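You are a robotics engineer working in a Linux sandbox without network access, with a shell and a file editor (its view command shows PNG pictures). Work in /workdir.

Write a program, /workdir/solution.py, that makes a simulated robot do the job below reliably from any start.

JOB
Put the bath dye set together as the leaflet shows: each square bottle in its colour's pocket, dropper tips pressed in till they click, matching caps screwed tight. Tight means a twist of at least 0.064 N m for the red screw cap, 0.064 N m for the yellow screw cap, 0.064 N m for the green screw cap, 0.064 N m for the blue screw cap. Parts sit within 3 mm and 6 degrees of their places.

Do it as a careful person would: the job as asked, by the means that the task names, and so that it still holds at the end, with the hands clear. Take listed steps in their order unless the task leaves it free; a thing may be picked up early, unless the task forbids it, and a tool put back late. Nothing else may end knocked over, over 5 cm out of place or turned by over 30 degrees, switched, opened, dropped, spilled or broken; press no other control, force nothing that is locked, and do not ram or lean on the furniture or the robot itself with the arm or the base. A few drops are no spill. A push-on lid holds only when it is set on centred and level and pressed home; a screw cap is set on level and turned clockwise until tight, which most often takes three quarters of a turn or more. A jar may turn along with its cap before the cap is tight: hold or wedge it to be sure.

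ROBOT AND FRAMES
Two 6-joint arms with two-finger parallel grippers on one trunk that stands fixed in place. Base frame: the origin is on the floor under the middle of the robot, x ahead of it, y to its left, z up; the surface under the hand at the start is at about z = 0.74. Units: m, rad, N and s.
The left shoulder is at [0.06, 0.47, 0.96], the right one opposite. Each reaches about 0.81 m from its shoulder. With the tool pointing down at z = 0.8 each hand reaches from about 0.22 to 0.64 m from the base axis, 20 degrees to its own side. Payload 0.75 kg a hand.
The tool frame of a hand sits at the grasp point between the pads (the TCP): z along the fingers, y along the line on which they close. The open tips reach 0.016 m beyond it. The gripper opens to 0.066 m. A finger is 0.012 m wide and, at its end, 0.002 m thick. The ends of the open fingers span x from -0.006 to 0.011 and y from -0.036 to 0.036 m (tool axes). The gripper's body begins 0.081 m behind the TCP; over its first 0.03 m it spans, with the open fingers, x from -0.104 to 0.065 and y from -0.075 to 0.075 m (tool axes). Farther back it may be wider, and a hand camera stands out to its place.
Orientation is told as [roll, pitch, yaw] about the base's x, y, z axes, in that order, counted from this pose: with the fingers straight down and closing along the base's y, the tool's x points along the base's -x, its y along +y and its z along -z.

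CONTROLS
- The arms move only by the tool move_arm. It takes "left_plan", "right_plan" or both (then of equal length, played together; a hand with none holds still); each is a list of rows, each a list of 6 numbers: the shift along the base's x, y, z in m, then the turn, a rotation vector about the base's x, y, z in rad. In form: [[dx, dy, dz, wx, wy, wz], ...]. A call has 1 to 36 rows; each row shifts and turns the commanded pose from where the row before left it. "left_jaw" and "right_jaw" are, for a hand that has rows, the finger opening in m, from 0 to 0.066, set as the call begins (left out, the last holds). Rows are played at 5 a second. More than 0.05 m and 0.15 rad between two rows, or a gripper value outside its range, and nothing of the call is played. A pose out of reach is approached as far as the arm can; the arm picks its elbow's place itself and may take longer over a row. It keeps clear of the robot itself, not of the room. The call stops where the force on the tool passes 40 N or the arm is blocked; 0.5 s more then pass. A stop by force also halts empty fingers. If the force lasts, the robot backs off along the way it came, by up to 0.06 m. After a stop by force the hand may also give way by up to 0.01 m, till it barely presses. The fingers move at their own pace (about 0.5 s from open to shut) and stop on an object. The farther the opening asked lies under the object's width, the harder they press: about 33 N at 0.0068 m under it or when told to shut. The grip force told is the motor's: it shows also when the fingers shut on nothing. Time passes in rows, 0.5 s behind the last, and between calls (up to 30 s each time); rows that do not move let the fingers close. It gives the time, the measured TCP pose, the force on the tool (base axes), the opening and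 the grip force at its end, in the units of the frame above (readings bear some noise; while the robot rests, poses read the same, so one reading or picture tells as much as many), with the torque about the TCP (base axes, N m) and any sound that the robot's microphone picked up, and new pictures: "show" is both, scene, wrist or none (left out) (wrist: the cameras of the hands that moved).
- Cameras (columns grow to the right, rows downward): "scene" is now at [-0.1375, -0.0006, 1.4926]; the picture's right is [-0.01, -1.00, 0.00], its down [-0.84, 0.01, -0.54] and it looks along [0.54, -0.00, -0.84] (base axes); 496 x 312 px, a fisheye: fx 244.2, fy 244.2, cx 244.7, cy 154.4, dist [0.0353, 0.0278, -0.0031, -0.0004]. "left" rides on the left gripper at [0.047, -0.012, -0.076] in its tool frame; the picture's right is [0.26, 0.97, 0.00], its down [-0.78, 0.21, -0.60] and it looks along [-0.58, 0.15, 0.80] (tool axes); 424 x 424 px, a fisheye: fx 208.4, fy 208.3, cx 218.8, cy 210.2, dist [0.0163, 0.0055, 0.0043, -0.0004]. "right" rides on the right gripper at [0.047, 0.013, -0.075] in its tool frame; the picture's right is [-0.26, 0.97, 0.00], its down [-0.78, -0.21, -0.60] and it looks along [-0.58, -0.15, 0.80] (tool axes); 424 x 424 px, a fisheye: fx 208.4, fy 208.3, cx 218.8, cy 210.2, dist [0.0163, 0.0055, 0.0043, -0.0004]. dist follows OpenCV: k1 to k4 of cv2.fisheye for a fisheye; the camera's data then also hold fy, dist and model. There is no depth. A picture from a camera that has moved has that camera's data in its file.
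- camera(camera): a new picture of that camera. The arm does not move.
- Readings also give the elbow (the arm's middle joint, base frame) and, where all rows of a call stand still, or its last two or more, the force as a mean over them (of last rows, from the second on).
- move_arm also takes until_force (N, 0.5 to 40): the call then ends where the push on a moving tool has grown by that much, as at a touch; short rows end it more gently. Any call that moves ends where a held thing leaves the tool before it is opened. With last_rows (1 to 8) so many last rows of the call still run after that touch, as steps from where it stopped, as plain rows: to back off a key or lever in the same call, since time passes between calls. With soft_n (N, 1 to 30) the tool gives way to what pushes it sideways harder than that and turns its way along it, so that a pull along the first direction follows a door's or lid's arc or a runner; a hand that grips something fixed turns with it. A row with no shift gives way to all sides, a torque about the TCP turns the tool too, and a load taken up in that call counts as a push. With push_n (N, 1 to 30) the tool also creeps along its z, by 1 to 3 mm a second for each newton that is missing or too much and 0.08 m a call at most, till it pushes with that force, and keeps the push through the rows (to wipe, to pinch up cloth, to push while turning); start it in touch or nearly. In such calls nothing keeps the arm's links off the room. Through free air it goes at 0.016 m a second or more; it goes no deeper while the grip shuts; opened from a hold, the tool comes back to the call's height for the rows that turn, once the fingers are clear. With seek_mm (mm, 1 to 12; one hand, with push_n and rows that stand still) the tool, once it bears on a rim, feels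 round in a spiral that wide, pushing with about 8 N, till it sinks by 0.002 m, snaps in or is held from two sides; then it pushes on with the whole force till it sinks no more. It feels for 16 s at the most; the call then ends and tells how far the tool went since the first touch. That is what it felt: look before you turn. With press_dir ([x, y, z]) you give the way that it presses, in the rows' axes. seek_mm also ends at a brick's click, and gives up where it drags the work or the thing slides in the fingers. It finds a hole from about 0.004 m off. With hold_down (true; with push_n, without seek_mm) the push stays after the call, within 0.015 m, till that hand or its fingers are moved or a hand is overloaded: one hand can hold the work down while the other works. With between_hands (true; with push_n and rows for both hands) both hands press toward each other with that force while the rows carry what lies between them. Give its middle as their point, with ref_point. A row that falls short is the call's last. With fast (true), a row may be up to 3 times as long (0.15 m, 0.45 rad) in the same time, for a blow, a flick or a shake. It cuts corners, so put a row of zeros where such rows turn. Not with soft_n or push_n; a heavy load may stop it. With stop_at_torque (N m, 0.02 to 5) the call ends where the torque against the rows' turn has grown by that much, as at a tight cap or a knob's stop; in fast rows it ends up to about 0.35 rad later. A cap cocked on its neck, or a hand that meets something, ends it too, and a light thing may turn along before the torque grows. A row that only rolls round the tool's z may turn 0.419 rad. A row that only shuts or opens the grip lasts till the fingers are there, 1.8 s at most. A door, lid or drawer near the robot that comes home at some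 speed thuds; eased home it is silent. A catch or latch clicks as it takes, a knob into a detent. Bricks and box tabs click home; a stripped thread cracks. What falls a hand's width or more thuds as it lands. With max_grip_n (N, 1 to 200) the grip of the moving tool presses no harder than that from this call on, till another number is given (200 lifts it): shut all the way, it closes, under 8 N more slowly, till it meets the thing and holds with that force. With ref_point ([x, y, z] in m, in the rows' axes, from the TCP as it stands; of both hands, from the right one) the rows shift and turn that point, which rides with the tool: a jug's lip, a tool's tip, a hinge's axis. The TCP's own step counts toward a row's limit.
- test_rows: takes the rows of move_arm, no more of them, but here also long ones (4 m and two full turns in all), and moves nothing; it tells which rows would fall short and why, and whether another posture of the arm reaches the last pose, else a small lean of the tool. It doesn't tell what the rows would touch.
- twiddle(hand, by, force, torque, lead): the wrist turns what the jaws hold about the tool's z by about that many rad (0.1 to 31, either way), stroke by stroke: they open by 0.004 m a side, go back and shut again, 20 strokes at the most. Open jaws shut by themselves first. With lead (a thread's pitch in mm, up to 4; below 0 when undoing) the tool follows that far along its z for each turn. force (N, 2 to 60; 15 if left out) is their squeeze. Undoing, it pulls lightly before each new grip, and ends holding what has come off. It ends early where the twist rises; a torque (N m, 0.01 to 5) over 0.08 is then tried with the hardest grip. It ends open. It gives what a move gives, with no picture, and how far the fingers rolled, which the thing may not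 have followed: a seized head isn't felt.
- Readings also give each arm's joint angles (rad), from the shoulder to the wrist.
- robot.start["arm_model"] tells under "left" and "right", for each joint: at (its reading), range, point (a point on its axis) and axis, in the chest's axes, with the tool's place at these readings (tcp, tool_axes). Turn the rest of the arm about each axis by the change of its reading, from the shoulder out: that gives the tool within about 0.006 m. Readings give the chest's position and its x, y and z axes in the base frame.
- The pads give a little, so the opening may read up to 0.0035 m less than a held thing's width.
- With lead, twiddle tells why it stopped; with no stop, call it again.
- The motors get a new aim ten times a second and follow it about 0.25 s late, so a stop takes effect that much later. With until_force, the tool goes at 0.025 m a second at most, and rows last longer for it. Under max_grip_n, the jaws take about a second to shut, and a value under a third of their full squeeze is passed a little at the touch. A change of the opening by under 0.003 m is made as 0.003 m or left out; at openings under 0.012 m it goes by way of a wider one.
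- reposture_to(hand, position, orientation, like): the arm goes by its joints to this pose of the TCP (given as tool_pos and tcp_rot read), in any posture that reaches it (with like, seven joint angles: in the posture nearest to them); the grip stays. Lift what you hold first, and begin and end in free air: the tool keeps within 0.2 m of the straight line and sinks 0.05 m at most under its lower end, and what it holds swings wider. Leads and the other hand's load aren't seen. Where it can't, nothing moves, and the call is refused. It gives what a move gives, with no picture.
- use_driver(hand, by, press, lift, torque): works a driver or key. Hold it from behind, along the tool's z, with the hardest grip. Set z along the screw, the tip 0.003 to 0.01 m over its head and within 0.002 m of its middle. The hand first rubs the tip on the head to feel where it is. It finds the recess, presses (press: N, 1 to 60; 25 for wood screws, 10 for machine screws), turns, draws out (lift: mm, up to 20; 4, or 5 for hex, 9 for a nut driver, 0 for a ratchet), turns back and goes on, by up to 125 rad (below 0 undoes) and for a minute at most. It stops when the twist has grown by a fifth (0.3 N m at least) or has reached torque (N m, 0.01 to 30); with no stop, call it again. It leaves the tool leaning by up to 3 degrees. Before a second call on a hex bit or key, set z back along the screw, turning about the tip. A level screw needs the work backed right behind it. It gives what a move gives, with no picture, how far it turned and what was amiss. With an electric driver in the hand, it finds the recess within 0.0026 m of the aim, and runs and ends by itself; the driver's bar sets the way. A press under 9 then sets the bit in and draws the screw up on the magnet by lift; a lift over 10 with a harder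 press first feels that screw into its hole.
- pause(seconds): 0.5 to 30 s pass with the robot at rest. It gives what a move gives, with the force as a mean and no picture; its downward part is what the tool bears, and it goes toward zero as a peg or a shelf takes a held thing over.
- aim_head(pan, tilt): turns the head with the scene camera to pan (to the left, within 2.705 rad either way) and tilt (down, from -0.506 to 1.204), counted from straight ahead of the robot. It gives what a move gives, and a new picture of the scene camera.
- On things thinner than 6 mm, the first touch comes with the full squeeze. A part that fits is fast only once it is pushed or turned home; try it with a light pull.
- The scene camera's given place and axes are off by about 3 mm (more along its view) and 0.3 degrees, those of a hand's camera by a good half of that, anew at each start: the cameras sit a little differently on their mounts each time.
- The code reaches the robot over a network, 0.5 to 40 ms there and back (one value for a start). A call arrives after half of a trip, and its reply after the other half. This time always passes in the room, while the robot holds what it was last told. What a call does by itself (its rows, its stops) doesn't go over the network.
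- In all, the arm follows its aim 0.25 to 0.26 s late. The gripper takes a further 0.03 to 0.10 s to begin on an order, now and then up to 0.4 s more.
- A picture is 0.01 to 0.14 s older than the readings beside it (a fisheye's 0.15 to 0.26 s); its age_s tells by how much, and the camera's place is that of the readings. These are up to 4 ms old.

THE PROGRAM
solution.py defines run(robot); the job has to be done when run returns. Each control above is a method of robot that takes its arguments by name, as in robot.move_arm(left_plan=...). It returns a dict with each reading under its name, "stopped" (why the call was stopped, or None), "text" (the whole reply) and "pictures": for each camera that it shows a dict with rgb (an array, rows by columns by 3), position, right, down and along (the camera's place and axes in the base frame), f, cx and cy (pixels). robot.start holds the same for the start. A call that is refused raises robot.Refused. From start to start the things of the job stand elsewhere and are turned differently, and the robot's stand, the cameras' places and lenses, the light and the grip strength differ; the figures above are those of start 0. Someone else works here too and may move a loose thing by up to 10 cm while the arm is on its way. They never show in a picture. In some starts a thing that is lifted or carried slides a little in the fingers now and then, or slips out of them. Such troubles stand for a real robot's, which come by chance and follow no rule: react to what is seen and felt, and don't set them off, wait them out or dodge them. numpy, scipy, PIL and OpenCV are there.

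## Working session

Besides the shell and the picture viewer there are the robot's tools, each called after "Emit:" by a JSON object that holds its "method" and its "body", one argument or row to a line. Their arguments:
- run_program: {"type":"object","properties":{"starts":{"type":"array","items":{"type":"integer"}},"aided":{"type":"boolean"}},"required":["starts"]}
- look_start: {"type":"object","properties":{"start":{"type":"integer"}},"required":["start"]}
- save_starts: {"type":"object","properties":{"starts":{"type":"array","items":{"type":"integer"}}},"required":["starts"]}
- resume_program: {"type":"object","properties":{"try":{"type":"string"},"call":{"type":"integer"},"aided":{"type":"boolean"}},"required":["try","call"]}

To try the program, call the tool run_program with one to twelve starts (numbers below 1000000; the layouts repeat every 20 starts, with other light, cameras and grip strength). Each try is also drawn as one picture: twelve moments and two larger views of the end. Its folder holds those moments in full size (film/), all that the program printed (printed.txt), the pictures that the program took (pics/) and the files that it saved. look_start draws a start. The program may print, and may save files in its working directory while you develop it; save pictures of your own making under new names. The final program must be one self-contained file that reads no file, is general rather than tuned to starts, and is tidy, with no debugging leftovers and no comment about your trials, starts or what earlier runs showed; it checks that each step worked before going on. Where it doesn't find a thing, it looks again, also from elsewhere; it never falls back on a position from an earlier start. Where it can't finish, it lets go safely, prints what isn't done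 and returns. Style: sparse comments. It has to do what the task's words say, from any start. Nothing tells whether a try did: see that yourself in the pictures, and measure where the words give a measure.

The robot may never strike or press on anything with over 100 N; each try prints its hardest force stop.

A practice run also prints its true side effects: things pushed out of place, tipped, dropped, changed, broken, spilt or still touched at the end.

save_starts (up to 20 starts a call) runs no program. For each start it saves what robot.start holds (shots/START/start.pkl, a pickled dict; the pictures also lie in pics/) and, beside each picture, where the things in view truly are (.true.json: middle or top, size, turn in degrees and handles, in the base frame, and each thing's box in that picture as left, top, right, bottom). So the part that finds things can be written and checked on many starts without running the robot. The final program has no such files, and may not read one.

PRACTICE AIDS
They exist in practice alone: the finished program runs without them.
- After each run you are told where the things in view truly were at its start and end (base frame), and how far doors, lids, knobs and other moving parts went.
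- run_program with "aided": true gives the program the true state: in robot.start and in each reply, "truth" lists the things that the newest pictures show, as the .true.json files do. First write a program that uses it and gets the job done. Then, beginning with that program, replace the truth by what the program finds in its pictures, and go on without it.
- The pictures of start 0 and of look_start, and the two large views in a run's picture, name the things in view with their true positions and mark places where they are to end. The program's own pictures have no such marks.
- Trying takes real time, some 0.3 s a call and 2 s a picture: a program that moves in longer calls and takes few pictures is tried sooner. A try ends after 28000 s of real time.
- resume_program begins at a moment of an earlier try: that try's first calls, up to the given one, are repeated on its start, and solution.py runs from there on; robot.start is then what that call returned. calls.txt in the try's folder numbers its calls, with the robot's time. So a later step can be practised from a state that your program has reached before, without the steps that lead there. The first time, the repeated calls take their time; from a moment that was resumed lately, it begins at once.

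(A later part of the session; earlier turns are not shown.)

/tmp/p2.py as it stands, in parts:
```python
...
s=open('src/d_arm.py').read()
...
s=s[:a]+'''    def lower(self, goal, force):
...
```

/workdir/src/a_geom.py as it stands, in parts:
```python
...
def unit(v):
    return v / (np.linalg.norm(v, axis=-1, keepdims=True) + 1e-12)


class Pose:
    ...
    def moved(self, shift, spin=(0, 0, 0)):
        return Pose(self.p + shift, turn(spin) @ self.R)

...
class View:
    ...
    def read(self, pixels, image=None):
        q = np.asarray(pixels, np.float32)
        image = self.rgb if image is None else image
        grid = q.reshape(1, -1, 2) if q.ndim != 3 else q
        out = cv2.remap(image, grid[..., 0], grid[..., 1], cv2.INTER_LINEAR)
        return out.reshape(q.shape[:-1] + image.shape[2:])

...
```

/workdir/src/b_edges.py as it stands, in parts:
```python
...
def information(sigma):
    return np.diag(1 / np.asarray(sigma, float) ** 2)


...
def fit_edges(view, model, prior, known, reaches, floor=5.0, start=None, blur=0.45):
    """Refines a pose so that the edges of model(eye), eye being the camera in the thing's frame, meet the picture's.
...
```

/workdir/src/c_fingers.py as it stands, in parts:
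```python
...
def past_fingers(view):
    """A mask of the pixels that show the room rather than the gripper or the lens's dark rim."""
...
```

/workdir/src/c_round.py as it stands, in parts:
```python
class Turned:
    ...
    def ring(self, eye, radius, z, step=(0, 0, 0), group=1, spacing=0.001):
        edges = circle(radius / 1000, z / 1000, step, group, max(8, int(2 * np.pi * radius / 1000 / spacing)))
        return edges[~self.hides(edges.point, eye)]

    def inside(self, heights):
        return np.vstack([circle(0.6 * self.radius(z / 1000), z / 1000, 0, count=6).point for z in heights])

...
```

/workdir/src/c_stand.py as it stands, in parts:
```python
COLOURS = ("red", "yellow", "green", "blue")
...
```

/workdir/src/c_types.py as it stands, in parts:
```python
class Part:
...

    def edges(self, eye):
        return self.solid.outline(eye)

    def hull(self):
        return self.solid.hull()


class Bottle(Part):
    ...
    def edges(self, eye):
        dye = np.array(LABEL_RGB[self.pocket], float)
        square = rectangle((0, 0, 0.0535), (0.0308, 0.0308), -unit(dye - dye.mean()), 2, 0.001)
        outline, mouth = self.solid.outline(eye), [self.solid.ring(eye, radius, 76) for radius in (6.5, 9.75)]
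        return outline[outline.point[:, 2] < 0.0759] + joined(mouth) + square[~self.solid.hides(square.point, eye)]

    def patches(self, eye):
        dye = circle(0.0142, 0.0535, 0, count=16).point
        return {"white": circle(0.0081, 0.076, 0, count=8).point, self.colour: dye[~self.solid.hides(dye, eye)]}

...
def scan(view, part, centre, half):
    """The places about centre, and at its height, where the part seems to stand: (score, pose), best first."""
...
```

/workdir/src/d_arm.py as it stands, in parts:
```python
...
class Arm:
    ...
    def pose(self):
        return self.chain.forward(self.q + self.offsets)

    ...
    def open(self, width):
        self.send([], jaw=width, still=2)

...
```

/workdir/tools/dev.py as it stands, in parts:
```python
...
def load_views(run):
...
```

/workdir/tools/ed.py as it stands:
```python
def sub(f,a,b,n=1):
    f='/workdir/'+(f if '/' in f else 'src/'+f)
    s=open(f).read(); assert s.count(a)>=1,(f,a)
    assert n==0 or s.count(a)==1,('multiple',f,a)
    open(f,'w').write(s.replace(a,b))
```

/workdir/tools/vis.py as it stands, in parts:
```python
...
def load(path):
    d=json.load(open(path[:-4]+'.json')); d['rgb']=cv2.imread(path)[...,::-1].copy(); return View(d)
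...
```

View /workdir/view/f.png

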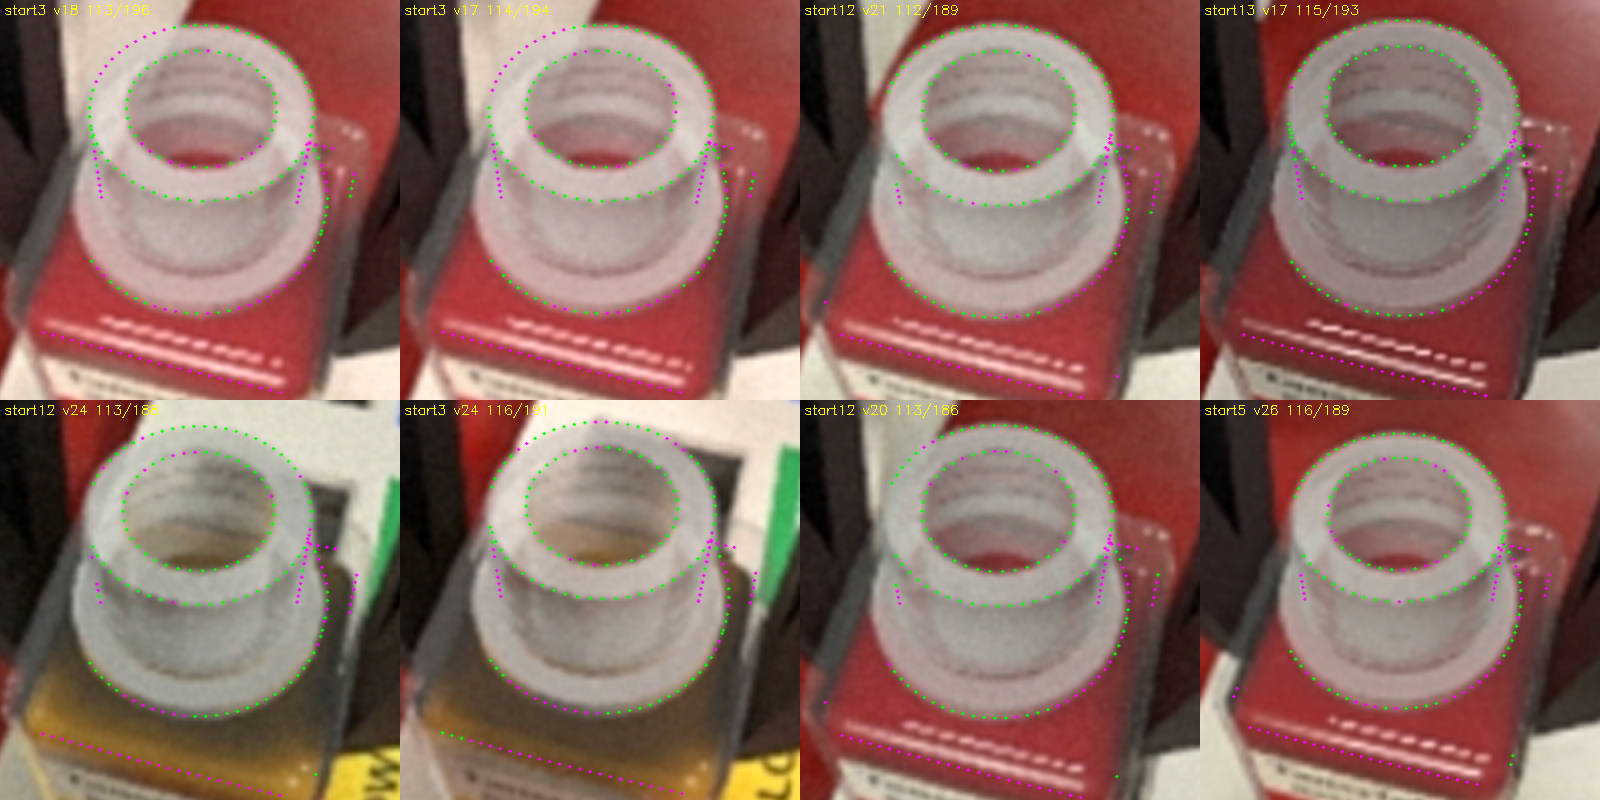

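```bash
cd /workdir && python3 tools/k18.py cap 025_start0 024 | cut -c1-190; python3 tools/k18.py tip 025_start0 024 026_start9 026_start4| cut -c1-190
```

```text
start0 60 right red cap coarse 0.50 [-0.23  0.23 -0.14] 51/85 0.60 [ 0.11  0.47 -0.37] held [ 2.28  0.47 27.68] [-0.03  0.03  0.  ]
start0 63 left red cap coarse 0.70 [-0.69 -0.23  0.34] 66/80 0.82 [ 0.38 -0.1  -1.08] held [ 1.58 -0.1  26.46] [0.04 0.07 0.  ]
start0 64 left red cap coarse 0.71 [-0.69 -0.23  0.83] 67/81 0.83 [ 0.14  0.01 -0.38] held [ 1.65 -0.04 26.26] [ 0.03 -0.01 -0.  ]
start0 68 right yellow cap coarse 0.80 [-0.23  0.23 -1.6 ] 73/78 0.94 [-0.09  0.16 -1.66] held [ 1.09  0.16 23.85] [-0.06  0.03 -0.  ]
start0 71 left yellow cap coarse 0.78 [-1.15 -0.23 -0.14] 74/79 0.94 [-0.06 -0.04 -1.48] held [ 1.24 -0.04 26.35] [ 0.05 -0.    0.  ]
start0 72 left yellow cap coarse 0.80 [-0.69 -0.23  0.34] 72/80 0.90 [ 0.06 -0.02 -0.16] held [ 1.26 -0.01 26.28] [ 0.05 -0.07 -0.  ]
start0 76 left green cap coarse 0.80 [-1.15  0.23 -0.14] 58/78 0.74 [-0.31  0.17 -0.9 ] held [ 1.53  0.17 26.29] [-0.01 -0.04 -0.  ]
start0 77 left green cap coarse 0.74 [-0.23 -0.23 -0.14] 55/78 0.71 [ 0.18 -0.02 -0.57] held [ 1.66  0.15 25.9 ] [-0.02  0.01 -0.  ]
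start0 81 right blue cap coarse 0.84 [-0.69  0.23 -0.63] 76/81 0.94 [-0.16  0.13 -1.24] held [ 1.18  0.13 25.27] [ 0.02 -0.02 -0.  ]
start0 84 left blue cap coarse 0.82 [-0.23 -0.23  0.34] 69/79 0.87 [ 0.16  0.12 -0.66] held [ 0.97  0.12 26.09] [-0.02 -0.08  0.  ]
start0 85 left blue cap coarse 0.80 [-0.23 -0.23  0.34] 69/80 0.86 [ 0.14 -0.   -0.44] held [ 1.04  0.1  25.87] [ 0.01 -0.09 -0.  ]
 22 right red cap coarse 0.53 [ 0.23  0.23 -0.14] 62/81 0.77 [ 0.1   0.15 -0.18] held [ 0.51  0.15 26.66] [-0.05  0.01 -0.  ]
 25 left red cap coarse 0.63 [-0.23  0.23  0.83] 66/80 0.82 [-0.05 -0.03 -0.18] held [ 1.33 -0.03 26.82] [ 0.03 -0.05 -0.  ]
 26 left red cap coarse 0.67 [-0.69 -0.23  0.83] 70/81 0.86 [-0.05 -0.    0.12] held [ 1.27 -0.02 26.94] [ 0.03 -0.03  0.  ]
 30 right yellow cap coarse 0.80 [-1.15  0.23  0.83] 73/81 0.90 [-0.34  0.11 -0.11] held [ 0.56  0.11 26.48] [-0.05 -0.06 -0.  ]
 31 right yellow cap coarse 0.79 [-0.23 -0.23  0.83] 68/80 0.85 [-0.02 -0.    0.03] held [ 0.54  0.09 26.47] [-0.01 -0.06 -0.  ]
 34 right green cap coarse 0.79 [-0.23 -0.23 -0.14] 77/82 0.94 [ 0.31  0.13 -0.67] held [ 0.66  0.13 27.  ] [-0.02 -0.08  0.  ]
 35 right green cap coarse 0.84 [-0.69 -0.23  0.83] 75/83 0.90 [ 0.07 -0.03 -0.16] held [ 0.65  0.03 26.96] [-0.03 -0.07 -0.  ]
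 38 right blue cap coarse 0.73 [-1.15 -0.23  0.34] 65/81 0.80 [-0.21  0.05 -0.8 ] held [ 0.83  0.05 26.04] [-0.04 -0.06 -0.  ]
 39 right blue cap coarse 0.81 [-0.69  0.23  0.83] 70/81 0.86 [ 0.05  0.03 -0.09] held [ 0.86  0.07 25.98] [-0.05 -0.05 -0.  ]
start0 31 right dropper tip  coarse 0.62 [ 0.69  0.23 -0.14] 31/37 0.84 [0.75 0.41 0.73] held [ 4.82  0.41 20.32] [-0.01  0.04 -0.  ]
start0 34 left dropper tip  coarse 0.48 [ 0.23 -0.23 -0.14] 25/35 0.71 [ 0.26 -0.05  0.83] held [ 3.96 -0.05 21.03] [-0.   -0.02  0.  ]
start0 35 left dropper tip  coarse 0.49 [-0.23 -0.23 -0.14] 34/36 0.94 [ 0.15 -0.19 -0.11] held [ 3.99 -0.27 20.93] [-0.01 -0.02  0.  ]
start0 38 right dropper tip  coarse 0.54 [ 0.23  0.23 -1.6 ] 30/34 0.88 [ 0.41  0.36 -1.03] held [ 3.84  0.36 18.12] [-0.    0.07  0.  ]
start0 41 left dropper tip  coarse 0.54 [ 0.23 -0.23  0.34] 29/35 0.83 [0.45 0.01 1.  ] held [ 3.53  0.01 20.82] [0. 0. 0.]
start0 42 left dropper tip  coarse 0.52 [-0.23 -0.23 -0.14] 28/35 0.80 [ 0.08 -0.03  0.02] held [ 3.38 -0.08 20.88] [-0.   -0.01  0.  ]
start0 45 right dropper tip  coarse 0.55 [ 0.69  0.68 -3.06] 33/36 0.92 [ 0.24  0.57 -1.95] held [ 3.82  0.57 16.71] [-0.01  0.11  0.  ]
start0 48 left dropper tip  coarse 0.49 [-0.23 -0.23 -0.14] 25/34 0.74 [ 0.12 -0.21  0.18] held [ 4.12 -0.21 18.86] [-0.   -0.02  0.  ]
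start0 49 left dropper tip  coarse 0.60 [ 3.    1.59 10.54] 19/45 0.42 [2.32 0.4  7.61] held [ 6.32  0.4  26.29] [-0.01 -0.11 -0.  ]
start0 52 right dropper tip  coarse 0.54 [ 0.23  0.23 -1.11] 30/34 0.88 [ 0.51  0.32 -1.1 ] held [ 3.1   0.32 19.64] [0.01 0.08 0.  ]
start0 55 left dropper tip  coarse 0.48 [ 0.23 -0.23  1.8 ] 26/36 0.72 [ 0.19 -0.06  2.  ] held [ 3.28 -0.06 22.42] [-0.01 -0.09 -0.  ]
start0 56 left dropper tip  coarse 0.51 [ 0.23 -0.23  1.8 ] 25/36 0.69 [ 0.52 -0.06  1.72] held [ 3.6  -0.06 22.14] [-0.01 -0.05  0.  ]
 3 right dropper tip  coarse 0.64 [ 0.23  0.68 -1.11] 40/41 0.98 [ 0.42  0.53 -1.13] held [ 3.99  0.53 18.03] [-0.    0.11  0.  ]
 6 left dropper tip  coarse 0.41 [-0.23 -0.23 -2.09] 25/36 0.69 [ 0.12 -0.33 -1.65] held [ 3.17 -0.33 18.22] [-0.    0.09 -0.  ]
 7 left dropper tip  coarse 0.51 [-0.23 -0.23 -0.63] 30/36 0.83 [ 0.26 -0.23 -0.62] held [ 3.3  -0.34 17.88] [-0.    0.07  0.  ]
 10 right dropper tip  coarse 0.42 [ 0.23  0.23 -0.63] 40/44 0.91 [ 0.08  0.45 -0.17] held [ 3.07  0.45 22.3 ] [-0.01  0.09  0.  ]
 11 right dropper tip  coarse 0.69 [1.15 1.14 6.17] 18/43 0.42 [0.6  0.66 3.49] held [ 3.59  1.04 25.99] [ 0.   -0.05 -0.  ]
 14 right dropper tip  coarse 0.59 [-2.08 -0.23  7.63] 33/41 0.80 [ 0.11 -0.16  1.95] held [ 4.48 -0.16 21.9 ] [ 0.01 -0.07 -0.  ]
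 15 right dropper tip  coarse 0.65 [-1.15  0.23 10.06] 27/42 0.64 [0.48 0.5  2.46] held [ 5.22  0.76 22.95] [-0.01 -0.02 -0.  ]
 18 right dropper tip  coarse 0.53 [-0.69 -0.23  0.34] 32/41 0.78 [-0.39 -0.1  -0.03] held [ 4.12 -0.1  18.41] [ 0.01 -0.06 -0.  ]
 19 right dropper tip  coarse 0.58 [ 1.62  1.14 10.06] 25/43 0.58 [2.16 0.82 7.41] held [ 6.32  0.77 25.71] [ 0.   -0.06 -0.  ]
start9 32 right dropper tip  coarse 0.57 [ 0.23  0.23 -0.14] 18/32 0.56 [ 0.25  0.02 -0.22] held [ 4.02 -0.09 19.06] [-0.    0.01  0.  ]
start9 35 left dropper tip  coarse 0.47 [-0.23 -0.23 -0.63] 21/35 0.60 [ 0.01 -0.09  0.23] held [ 1.32 -0.15 17.55] [ 0.  0. -0.]
start9 36 left dropper tip  coarse 0.49 [-0.23 -0.23 -1.11] 30/35 0.86 [-0.07  0.   -0.18] held [ 1.46 -0.22 17.41] [ 0.   -0.03 -0.  ]
start4 31 right dropper tip  coarse 0.58 [ 0.69  0.23 -2.09] 37/40 0.93 [ 0.1   0.23 -0.58] held [ 3.23  0.54 19.01] [0.   0.03 0.  ]
start4 34 left dropper tip  coarse 0.57 [-0.23 -0.68 -0.14] 39/44 0.89 [ 0.21 -0.58 -0.1 ] held [ 4.44 -0.2  19.41] [0.   0.06 0.  ]
start4 35 left dropper tip  coarse 0.61 [-0.69 -0.68 -0.14] 41/44 0.93 [ 0.02 -0.32 -0.77] held [ 4.89 -0.36 18.8 ] [-0.    0.09 -0.  ]
```

View /workdir/view/f.png

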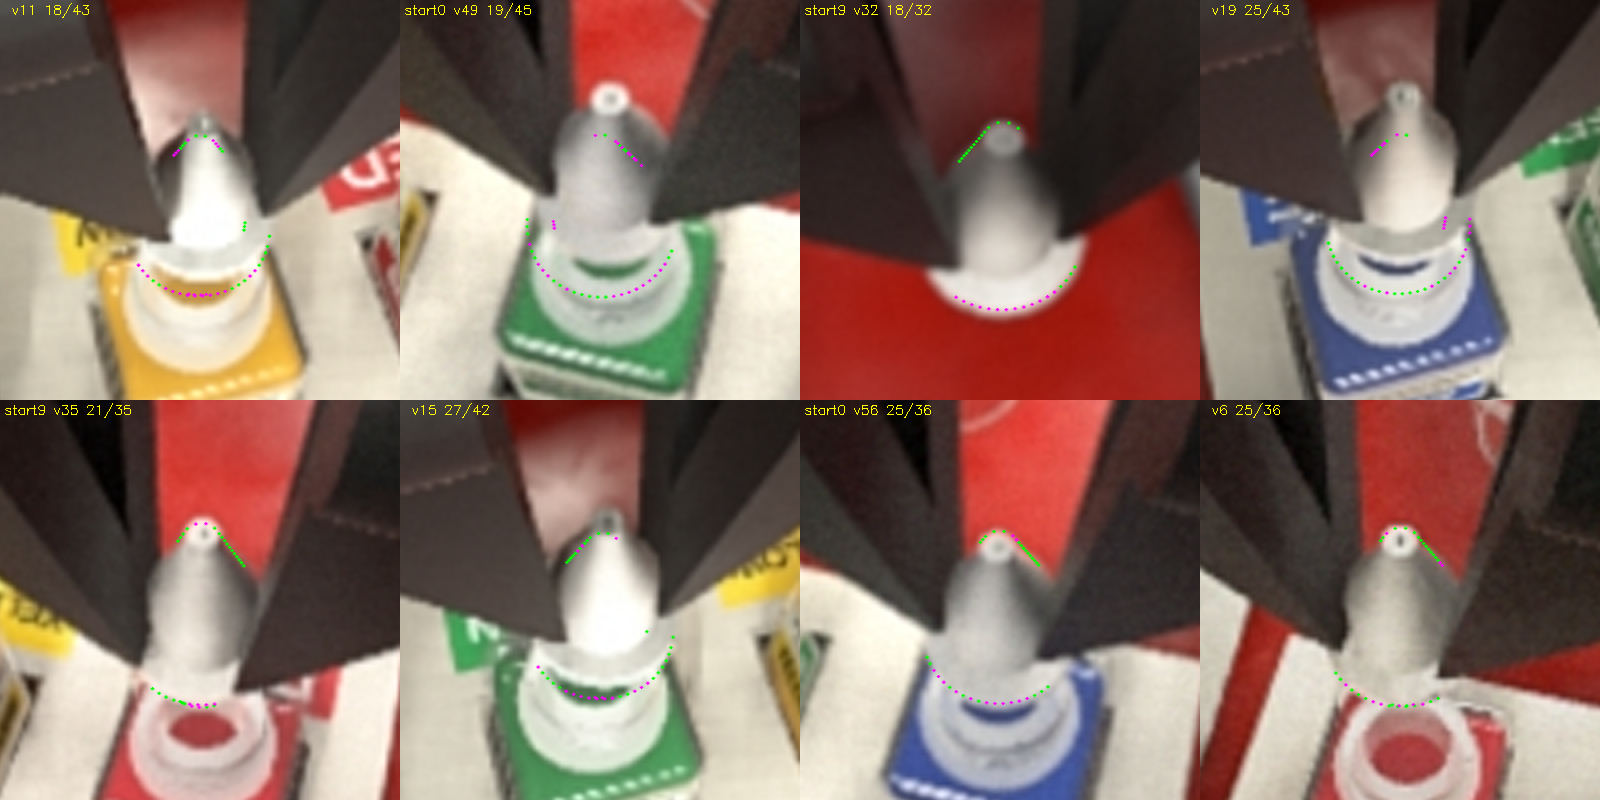

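```bash
cd /workdir && python3 - <<'EOT'
exec(open('tools/ed.py').read())
sub('c_types.py','''    def patches(self, eye):
        return {"white": self.solid.inside((0.6''','''    def edges(self, eye):
        outline = self.solid.outline(eye)
        return outline[outline.point[:, 2] < 0.0218] + self.solid.ring(eye, 1.9, 21.9)

    def patches(self, eye):
        return {"white": self.solid.inside((0.6''')
EOT
python3 tools/k18.py tip 025_start0 024 026_start9 026_start4| cut -c1-190 | awk '{print $1,$2,$3,$6,$7,$8,$9,$10,$11,$12,$13,$14,$15,$16,$17}'
cat > tools/k19.py <<'EOT'
exec(open('/workdir/tools/dev.py').read())
P={p.name:p for p in [s(c) for s in (Bottle,Tip,Cap) for c in COLOURS]}
for run in sys.argv[1:]:
  V,_=load_views(run)
  for v in V:
    if v.tag!='sight': continue
    part=P[v.load]; v.free=past_fingers(v)
    found=scan(v,part,v.prior,0.005)
    if not found: print(run,v.index,'none'); continue
    start=found[0][1]; known=information([0.004,0.004,0.003,0.01,0.01,0.1]); out=[]
    for d in (0,-0.003,0.003):
        f=fit_edges(v,part.edges,start,known,(2,2,1.5),floor=3,start=start.moved(d*unit(start.p-v.cam.p)))
        out.append(f'{f.share:.2f} {np.round((f.pose.p-v.at)*1e3,1)}')
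    f=fit_edges(v,part.edges,start,known,(3,2,2),floor=3)
    print(run[4:],v.index,v.load[:10],'%.2f'%found[0][0],'old %.2f'%(v.old[0]/v.old[1]),'new %.2f'%f.share,np.round((f.pose.p-v.at)*1e3,1),'|',*out)
EOT
python3 tools/k19.py 026_start2 026_start13 026_start9
```

```text
start0 31 right coarse 0.66 [ 0.69 0.23 -0.63] 27/40 0.68 [ 0.28 -0.17 0.36]
start0 34 left coarse 0.51 [ 0.23 -0.23 -0.14] 34/42 0.81 [ 0.16 -0.01 0.78]
start0 35 left coarse 0.53 [-0.23 -0.23 -0.14] 33/43 0.77 [ 0.21 -0.13 -0.25] held
start0 38 right coarse 0.61 [ 0.23 0.23 -1.6 ] 32/42 0.76 [ 0.28 0.15
start0 41 left coarse 0.57 [-0.23 0.23 1.8 ] 33/41 0.80 [0.42 0.04 0.94] held
start0 42 left coarse 0.56 [-0.69 0.23 1.31] 34/41 0.83 [0.06 0.07 0.09] held [
start0 45 right coarse 0.61 [ 0.23 0.68 -2.57] 26/43 0.60 [-0.18 0.61 -1.77] held
start0 48 left coarse 0.53 [-0.23 -0.23 0.34] 33/40 0.82 [ 0.28 -0.06 0.2 ]
start0 49 left coarse 0.54 [-0.23 -0.23 0.34] 34/40 0.85 [ 0.35 -0.07 0.09] held
start0 52 right coarse 0.61 [ 0.23 0.23 -1.11] 31/40 0.78 [ 0.2 0.11 -0.96]
start0 55 left coarse 0.50 [ 0.23 -0.23 1.8 ] 30/43 0.70 [0.3 0.04 1.97]
start0 56 left coarse 0.53 [ 0.23 -0.23 1.8 ] 30/41 0.73 [0.57 0.03 1.71]
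3 right dropper 0.66 [ 0.23 0.68 -1.6 ] 40/47 0.85 [ 0.4 0.55 -1.07]
6 left dropper 0.47 [-0.23 -0.23 -1.6 ] 31/41 0.76 [ 0.18 -0.26 -2.08] held
7 left dropper 0.56 [-0.23 -0.23 -0.63] 41/44 0.93 [ 0.34 -0.19 -0.86] held [
10 right dropper 0.39 [-0.23 0.23 -0.14] 44/51 0.86 [ 0.11 0.45 -0.24] held [
11 right dropper 0.63 [1.15 1.14 6.17] 24/51 0.47 [0.86 0.84 4.12] held [ 3.85
14 right dropper 0.57 [ 3. -2.05 2.77] 15/46 0.33 [ 0.86 -0.7 2.69] held
15 right dropper 0.56 [0.69 1.14 3.26] 26/46 0.57 [0.43 0.43 2.48] held [ 5.17
18 right dropper 0.51 [-0.69 -0.23 0.34] 37/46 0.80 [-0.42 -0.16 0.11] held [ 4.09
19 right dropper 0.48 [-1.62 -0.23 2.77] 24/46 0.52 [-0.17 -0.06 0.52] held [ 3.99
start9 32 right coarse 0.62 [ 0.23 0.23 -0.14] 23/37 0.62 [ 0.21 -0.01 -0.23]
start9 35 left coarse 0.51 [-0.23 -0.23 -0.63] 31/42 0.74 [ 0.21 -0.08 -0.39] held
start9 36 left coarse 0.53 [-0.23 -0.23 -1.11] 37/42 0.88 [ 0.06 0.02 -0.6 ]
start4 31 right coarse 0.63 [ 0.69 0.23 -2.09] 46/48 0.96 [ 0.17 0.25 -0.76]
start4 34 left coarse 0.59 [-0.69 -0.68 0.83] 43/50 0.86 [ 0.25 -0.57 -0.24] held
start4 35 left coarse 0.62 [-1.15 -0.23 0.83] 43/50 0.86 [ 0.04 -0.29 -0.91] held
start2 12 red bottle 0.81 old 0.38 new 0.68 [ 1.3 -0.1  0. ] | 0.71 [ 1.2 -0.1  0.2] 0.75 [ 0.8 -0.1  0.7] 0.69 [ 1.2 -0.1  0.2]
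start2 13 red bottle 0.80 old 0.71 new 0.72 [ 0.3 -0.2 -0.2] | 0.73 [ 0.1 -0.2  0.1] 0.71 [ 0.1 -0.2  0.3] 0.72 [ 0.2 -0.2 -0. ]
start2 14 red bottle 0.78 old 0.77 new 0.80 [ 0.4 -0.4 -0.4] | 0.81 [ 0.4 -0.4 -0.4] 0.80 [ 0.4 -0.4 -0.4] 0.80 [ 0.4 -0.4 -0.5]
start2 17 yellow bot 0.84 old 0.70 new 0.71 [-0.   0.1 -0.3] | 0.71 [ 0.   0.  -0.4] 0.77 [-0.1  0.1  0.3] 0.77 [ 0.1 -0.  -0.8]
start2 18 yellow bot 0.77 old 0.74 new 0.76 [ 0.8 -0.9 -0.9] | 0.75 [ 0.9 -0.8 -1. ] 0.77 [ 0.9 -0.8 -1. ] 0.72 [ 1.  -0.8 -1.2]
start2 22 green bott 0.79 old 0.69 new 0.70 [-0.   0.2 -0.4] | 0.72 [ 0.1  0.2 -0.5] 0.69 [-0.   0.2 -0.2] 0.72 [ 0.1  0.2 -0.6]
start2 23 green bott 0.78 old 0.69 new 0.72 [ 0.5  0.3 -0.3] | 0.70 [ 0.5  0.1 -0.4] 0.71 [ 0.5  0.2 -0.3] 0.71 [ 0.5  0.1 -0.5]
start2 25 green bott 0.79 old 0.36 new 0.62 [ 1.3  0.4 -0.6] | 0.60 [ 1.3  0.4 -0.6] 0.62 [ 1.3  0.4 -0.4] 0.61 [ 1.4  0.4 -0.5]
start2 26 green bott 0.81 old 0.61 new 0.65 [ 0.2  0.5 -1.5] | 0.40 [ 0.3  0.4 -0.4] 0.60 [-0.2  0.4 -0. ] 0.46 [ 0.3  0.1 -0.8]
start2 27 green bott 0.84 old 0.75 new 0.72 [ 1.  -0.5 -1.2] | 0.64 [ 1.1 -0.6 -1.2] 0.73 [ 0.7 -0.1 -0.7] 0.68 [ 1.4 -0.7 -1.9]
start2 30 blue bottl 0.79 old 0.71 new 0.70 [ 0.7 -0.2 -1.5] | 0.69 [ 0.7 -0.1 -1.7] 0.74 [ 0.6 -0.2 -1.4] 0.70 [ 0.8 -0.1 -1.8]
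start2 31 blue bottl 0.80 old 0.71 new 0.77 [ 0.9  0.6 -0.5] | 0.74 [ 0.9  0.6 -0.5] 0.73 [ 0.9  0.6 -0.5] 0.71 [ 0.9  0.6 -0.6]
start2 33 blue bottl 0.82 old 0.62 new 0.66 [0.  0.3 0.3] | 0.66 [0.1 0.3 0.2] 0.68 [0.1 0.2 0.3] 0.64 [ 0.1  0.3 -0.1]
start2 34 blue bottl 0.85 old 0.71 new 0.76 [-0.3  0.1 -0.2] | 0.72 [-0.2  0.2 -0.2] 0.71 [-0.2  0.1 -0.2] 0.71 [-0.2  0.2 -0.2]
start13 15 red bottle 0.75 old 0.69 new 0.70 [-0.1  0.1  0.3] | 0.72 [-0.1  0.1  0.3] 0.72 [-0.1  0.1  0.3] 0.73 [-0.1  0.1  0.3]
start13 16 red bottle 0.78 old 0.73 new 0.71 [ 0.2  0.9 -0.3] | 0.68 [ 0.3  0.9 -0.4] 0.73 [ 0.1  1.  -0.2] 0.68 [ 0.2  0.9 -0.4]
start13 19 yellow bot 0.84 old 0.77 new 0.71 [-0.1  0.5  0.1] | 0.76 [-0.2  0.5 -0. ] 0.81 [-0.1  0.5 -0. ] 0.80 [-0.1  0.5 -0.1]
start13 20 yellow bot 0.78 old 0.75 new 0.75 [ 0.4  0.4 -0.2] | 0.73 [ 0.4  0.3 -0.2] 0.77 [ 0.3  0.5 -0.1] 0.70 [ 0.4  0.4 -0.3]
start13 23 green bott 0.80 old 0.72 new 0.74 [0.2 0.3 0.2] | 0.78 [0.2 0.3 0.2] 0.78 [0.2 0.3 0.3] 0.78 [ 0.3  0.3 -0. ]
start13 24 green bott 0.76 old 0.71 new 0.65 [ 0.6  0.5 -0.4] | 0.66 [ 0.6  0.5 -0.4] 0.65 [ 0.6  0.5 -0.4] 0.65 [ 0.6  0.6 -0.5]
start13 26 green bott 0.78 old 0.66 new 0.67 [-0.2 -0.  -0.4] | 0.60 [-0.3 -0.1 -0.6] 0.51 [-0.3  0.2  0.3] 0.54 [-0.3 -0.1 -1. ]
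start13 27 green bott 0.79 old 0.61 new 0.65 [ 0.9 -0.3 -0.8] | 0.62 [ 0.9 -0.3 -0.7] 0.60 [ 0.7 -0.4 -0.1] 0.63 [ 0.9 -0.4 -1. ]
start13 30 blue bottl 0.82 old 0.78 new 0.83 [-0.2  0.1  0.5] | 0.83 [-0.2  0.1  0.6] 0.85 [-0.2  0.1  0.7] 0.80 [-0.2  0.1  0.6]
start13 31 blue bottl 0.80 old 0.66 new 0.68 [-0.1  0.3 -0.1] | 0.64 [-0.   0.6 -0.4] 0.69 [-1.2  0.6  1.2] 0.66 [-0.1  0.2 -0.5]
start13 33 blue bottl 0.85 old 0.56 new 0.56 [0.  0.1 0. ] | 0.54 [-0.   0.   0.3] 0.54 [-0.  -0.   1.4] 0.52 [-0.1  0.1 -0.2]
start13 34 blue bottl 0.83 old 0.60 new 0.66 [-0.1 -0.  -0.5] | 0.61 [-0.1 -0.  -0.6] 0.69 [-0.2  0.2  0.4] 0.61 [-0.1 -0.  -0.6]
start9 12 red bottle 0.79 old 0.67 new 0.68 [-0.3  0.1  0.6] | 0.69 [-0.3  0.1  0.5] 0.65 [-0.2  0.1  0.6] 0.73 [-0.4  0.1  0.3]
start9 13 red bottle 0.77 old 0.72 new 0.81 [-0.1 -0.2 -0. ] | 0.77 [ 0.1 -0.3 -0.2] 0.76 [ 0.1 -0.2 -0.1] 0.77 [ 0.1 -0.3 -0.2]
start9 16 yellow bot 0.83 old 0.67 new 0.67 [-0.   0.2 -0.2] | 0.70 [ 0.   0.2 -0.1] 0.70 [ 0.   0.2 -0.1] 0.71 [ 0.   0.1 -0.2]
start9 17 yellow bot 0.77 old 0.68 new 0.75 [-0.1  0.5  0.2] | 0.71 [0.1 0.4 0.1] 0.77 [-0.2  0.6  0.3] 0.70 [ 0.2  0.4 -0.3]
start9 20 green bott 0.78 old 0.60 new 0.62 [-0.3  0.3  2.8] | 0.63 [-0.   0.2  2.5] 0.61 [-0.3  0.4  3. ] 0.63 [-0.   0.2  2.2]
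start9 21 green bott 0.79 old 0.71 new 0.67 [ 0.5  0.3 -0.1] | 0.67 [ 0.4  0.3 -0.1] 0.67 [ 0.5  0.2 -0. ] 0.70 [ 0.5  0.3 -0.2]
start9 24 blue bottl 0.79 old 0.67 new 0.68 [-0.  -0.   0.4] | 0.66 [ 0.  -0.   0.4] 0.68 [-0.1 -0.   0.4] 0.66 [ 0.2  0.2 -0.9]
start9 25 blue bottl 0.80 old 0.72 new 0.76 [-0.1  0.5  0. ] | 0.75 [-0.1  0.4  0. ] 0.75 [-0.1  0.5  0. ] 0.74 [-0.1  0.4 -0. ]
start9 30 dropper ti 0.72 old 0.77 new 0.77 [-1.2  0.6  0.1] | 0.66 [-1.2  0.7 -0.1] 0.74 [-1.2  0.6 -0.1] 0.78 [-1.2  0.6  0.1]
start9 31 dropper ti 0.85 old 0.77 new 0.87 [-0.9  0.9  1.4] | 0.83 [-0.9  0.9  1.4] 0.86 [-0.9  0.9  1.4] 0.86 [-0.9  0.9  1.4]
start9 33 dropper ti 0.86 old 0.99 new 1.00 [ 0.1 -0.2 -0. ] | 1.00 [ 0.1 -0.2  0. ] 1.00 [ 0.1 -0.2  0. ] 1.00 [ 0.1 -0.2  0. ]
start9 34 dropper ti 0.82 old 0.84 new 0.89 [-0.7 -0.1  1.8] | 0.86 [-0.7 -0.1  1.8] 0.86 [-0.7 -0.1  1.8] 0.86 [-0.7 -0.1  1.8]
start9 37 dropper ti 0.60 old 0.68 new 0.84 [-1.5  0.8  0.3] | 0.88 [-1.5  0.8  0.4] 0.87 [-1.5  0.8  0.4] 0.72 [-1.5  0.9  0.1]
start9 38 dropper ti 0.88 old 0.85 new 0.94 [-0.9  0.8  1.5] | 0.93 [-0.8  0.8  1.5] 0.95 [-0.8  0.8  1.5] 0.93 [-0.8  0.8  1.5]
```

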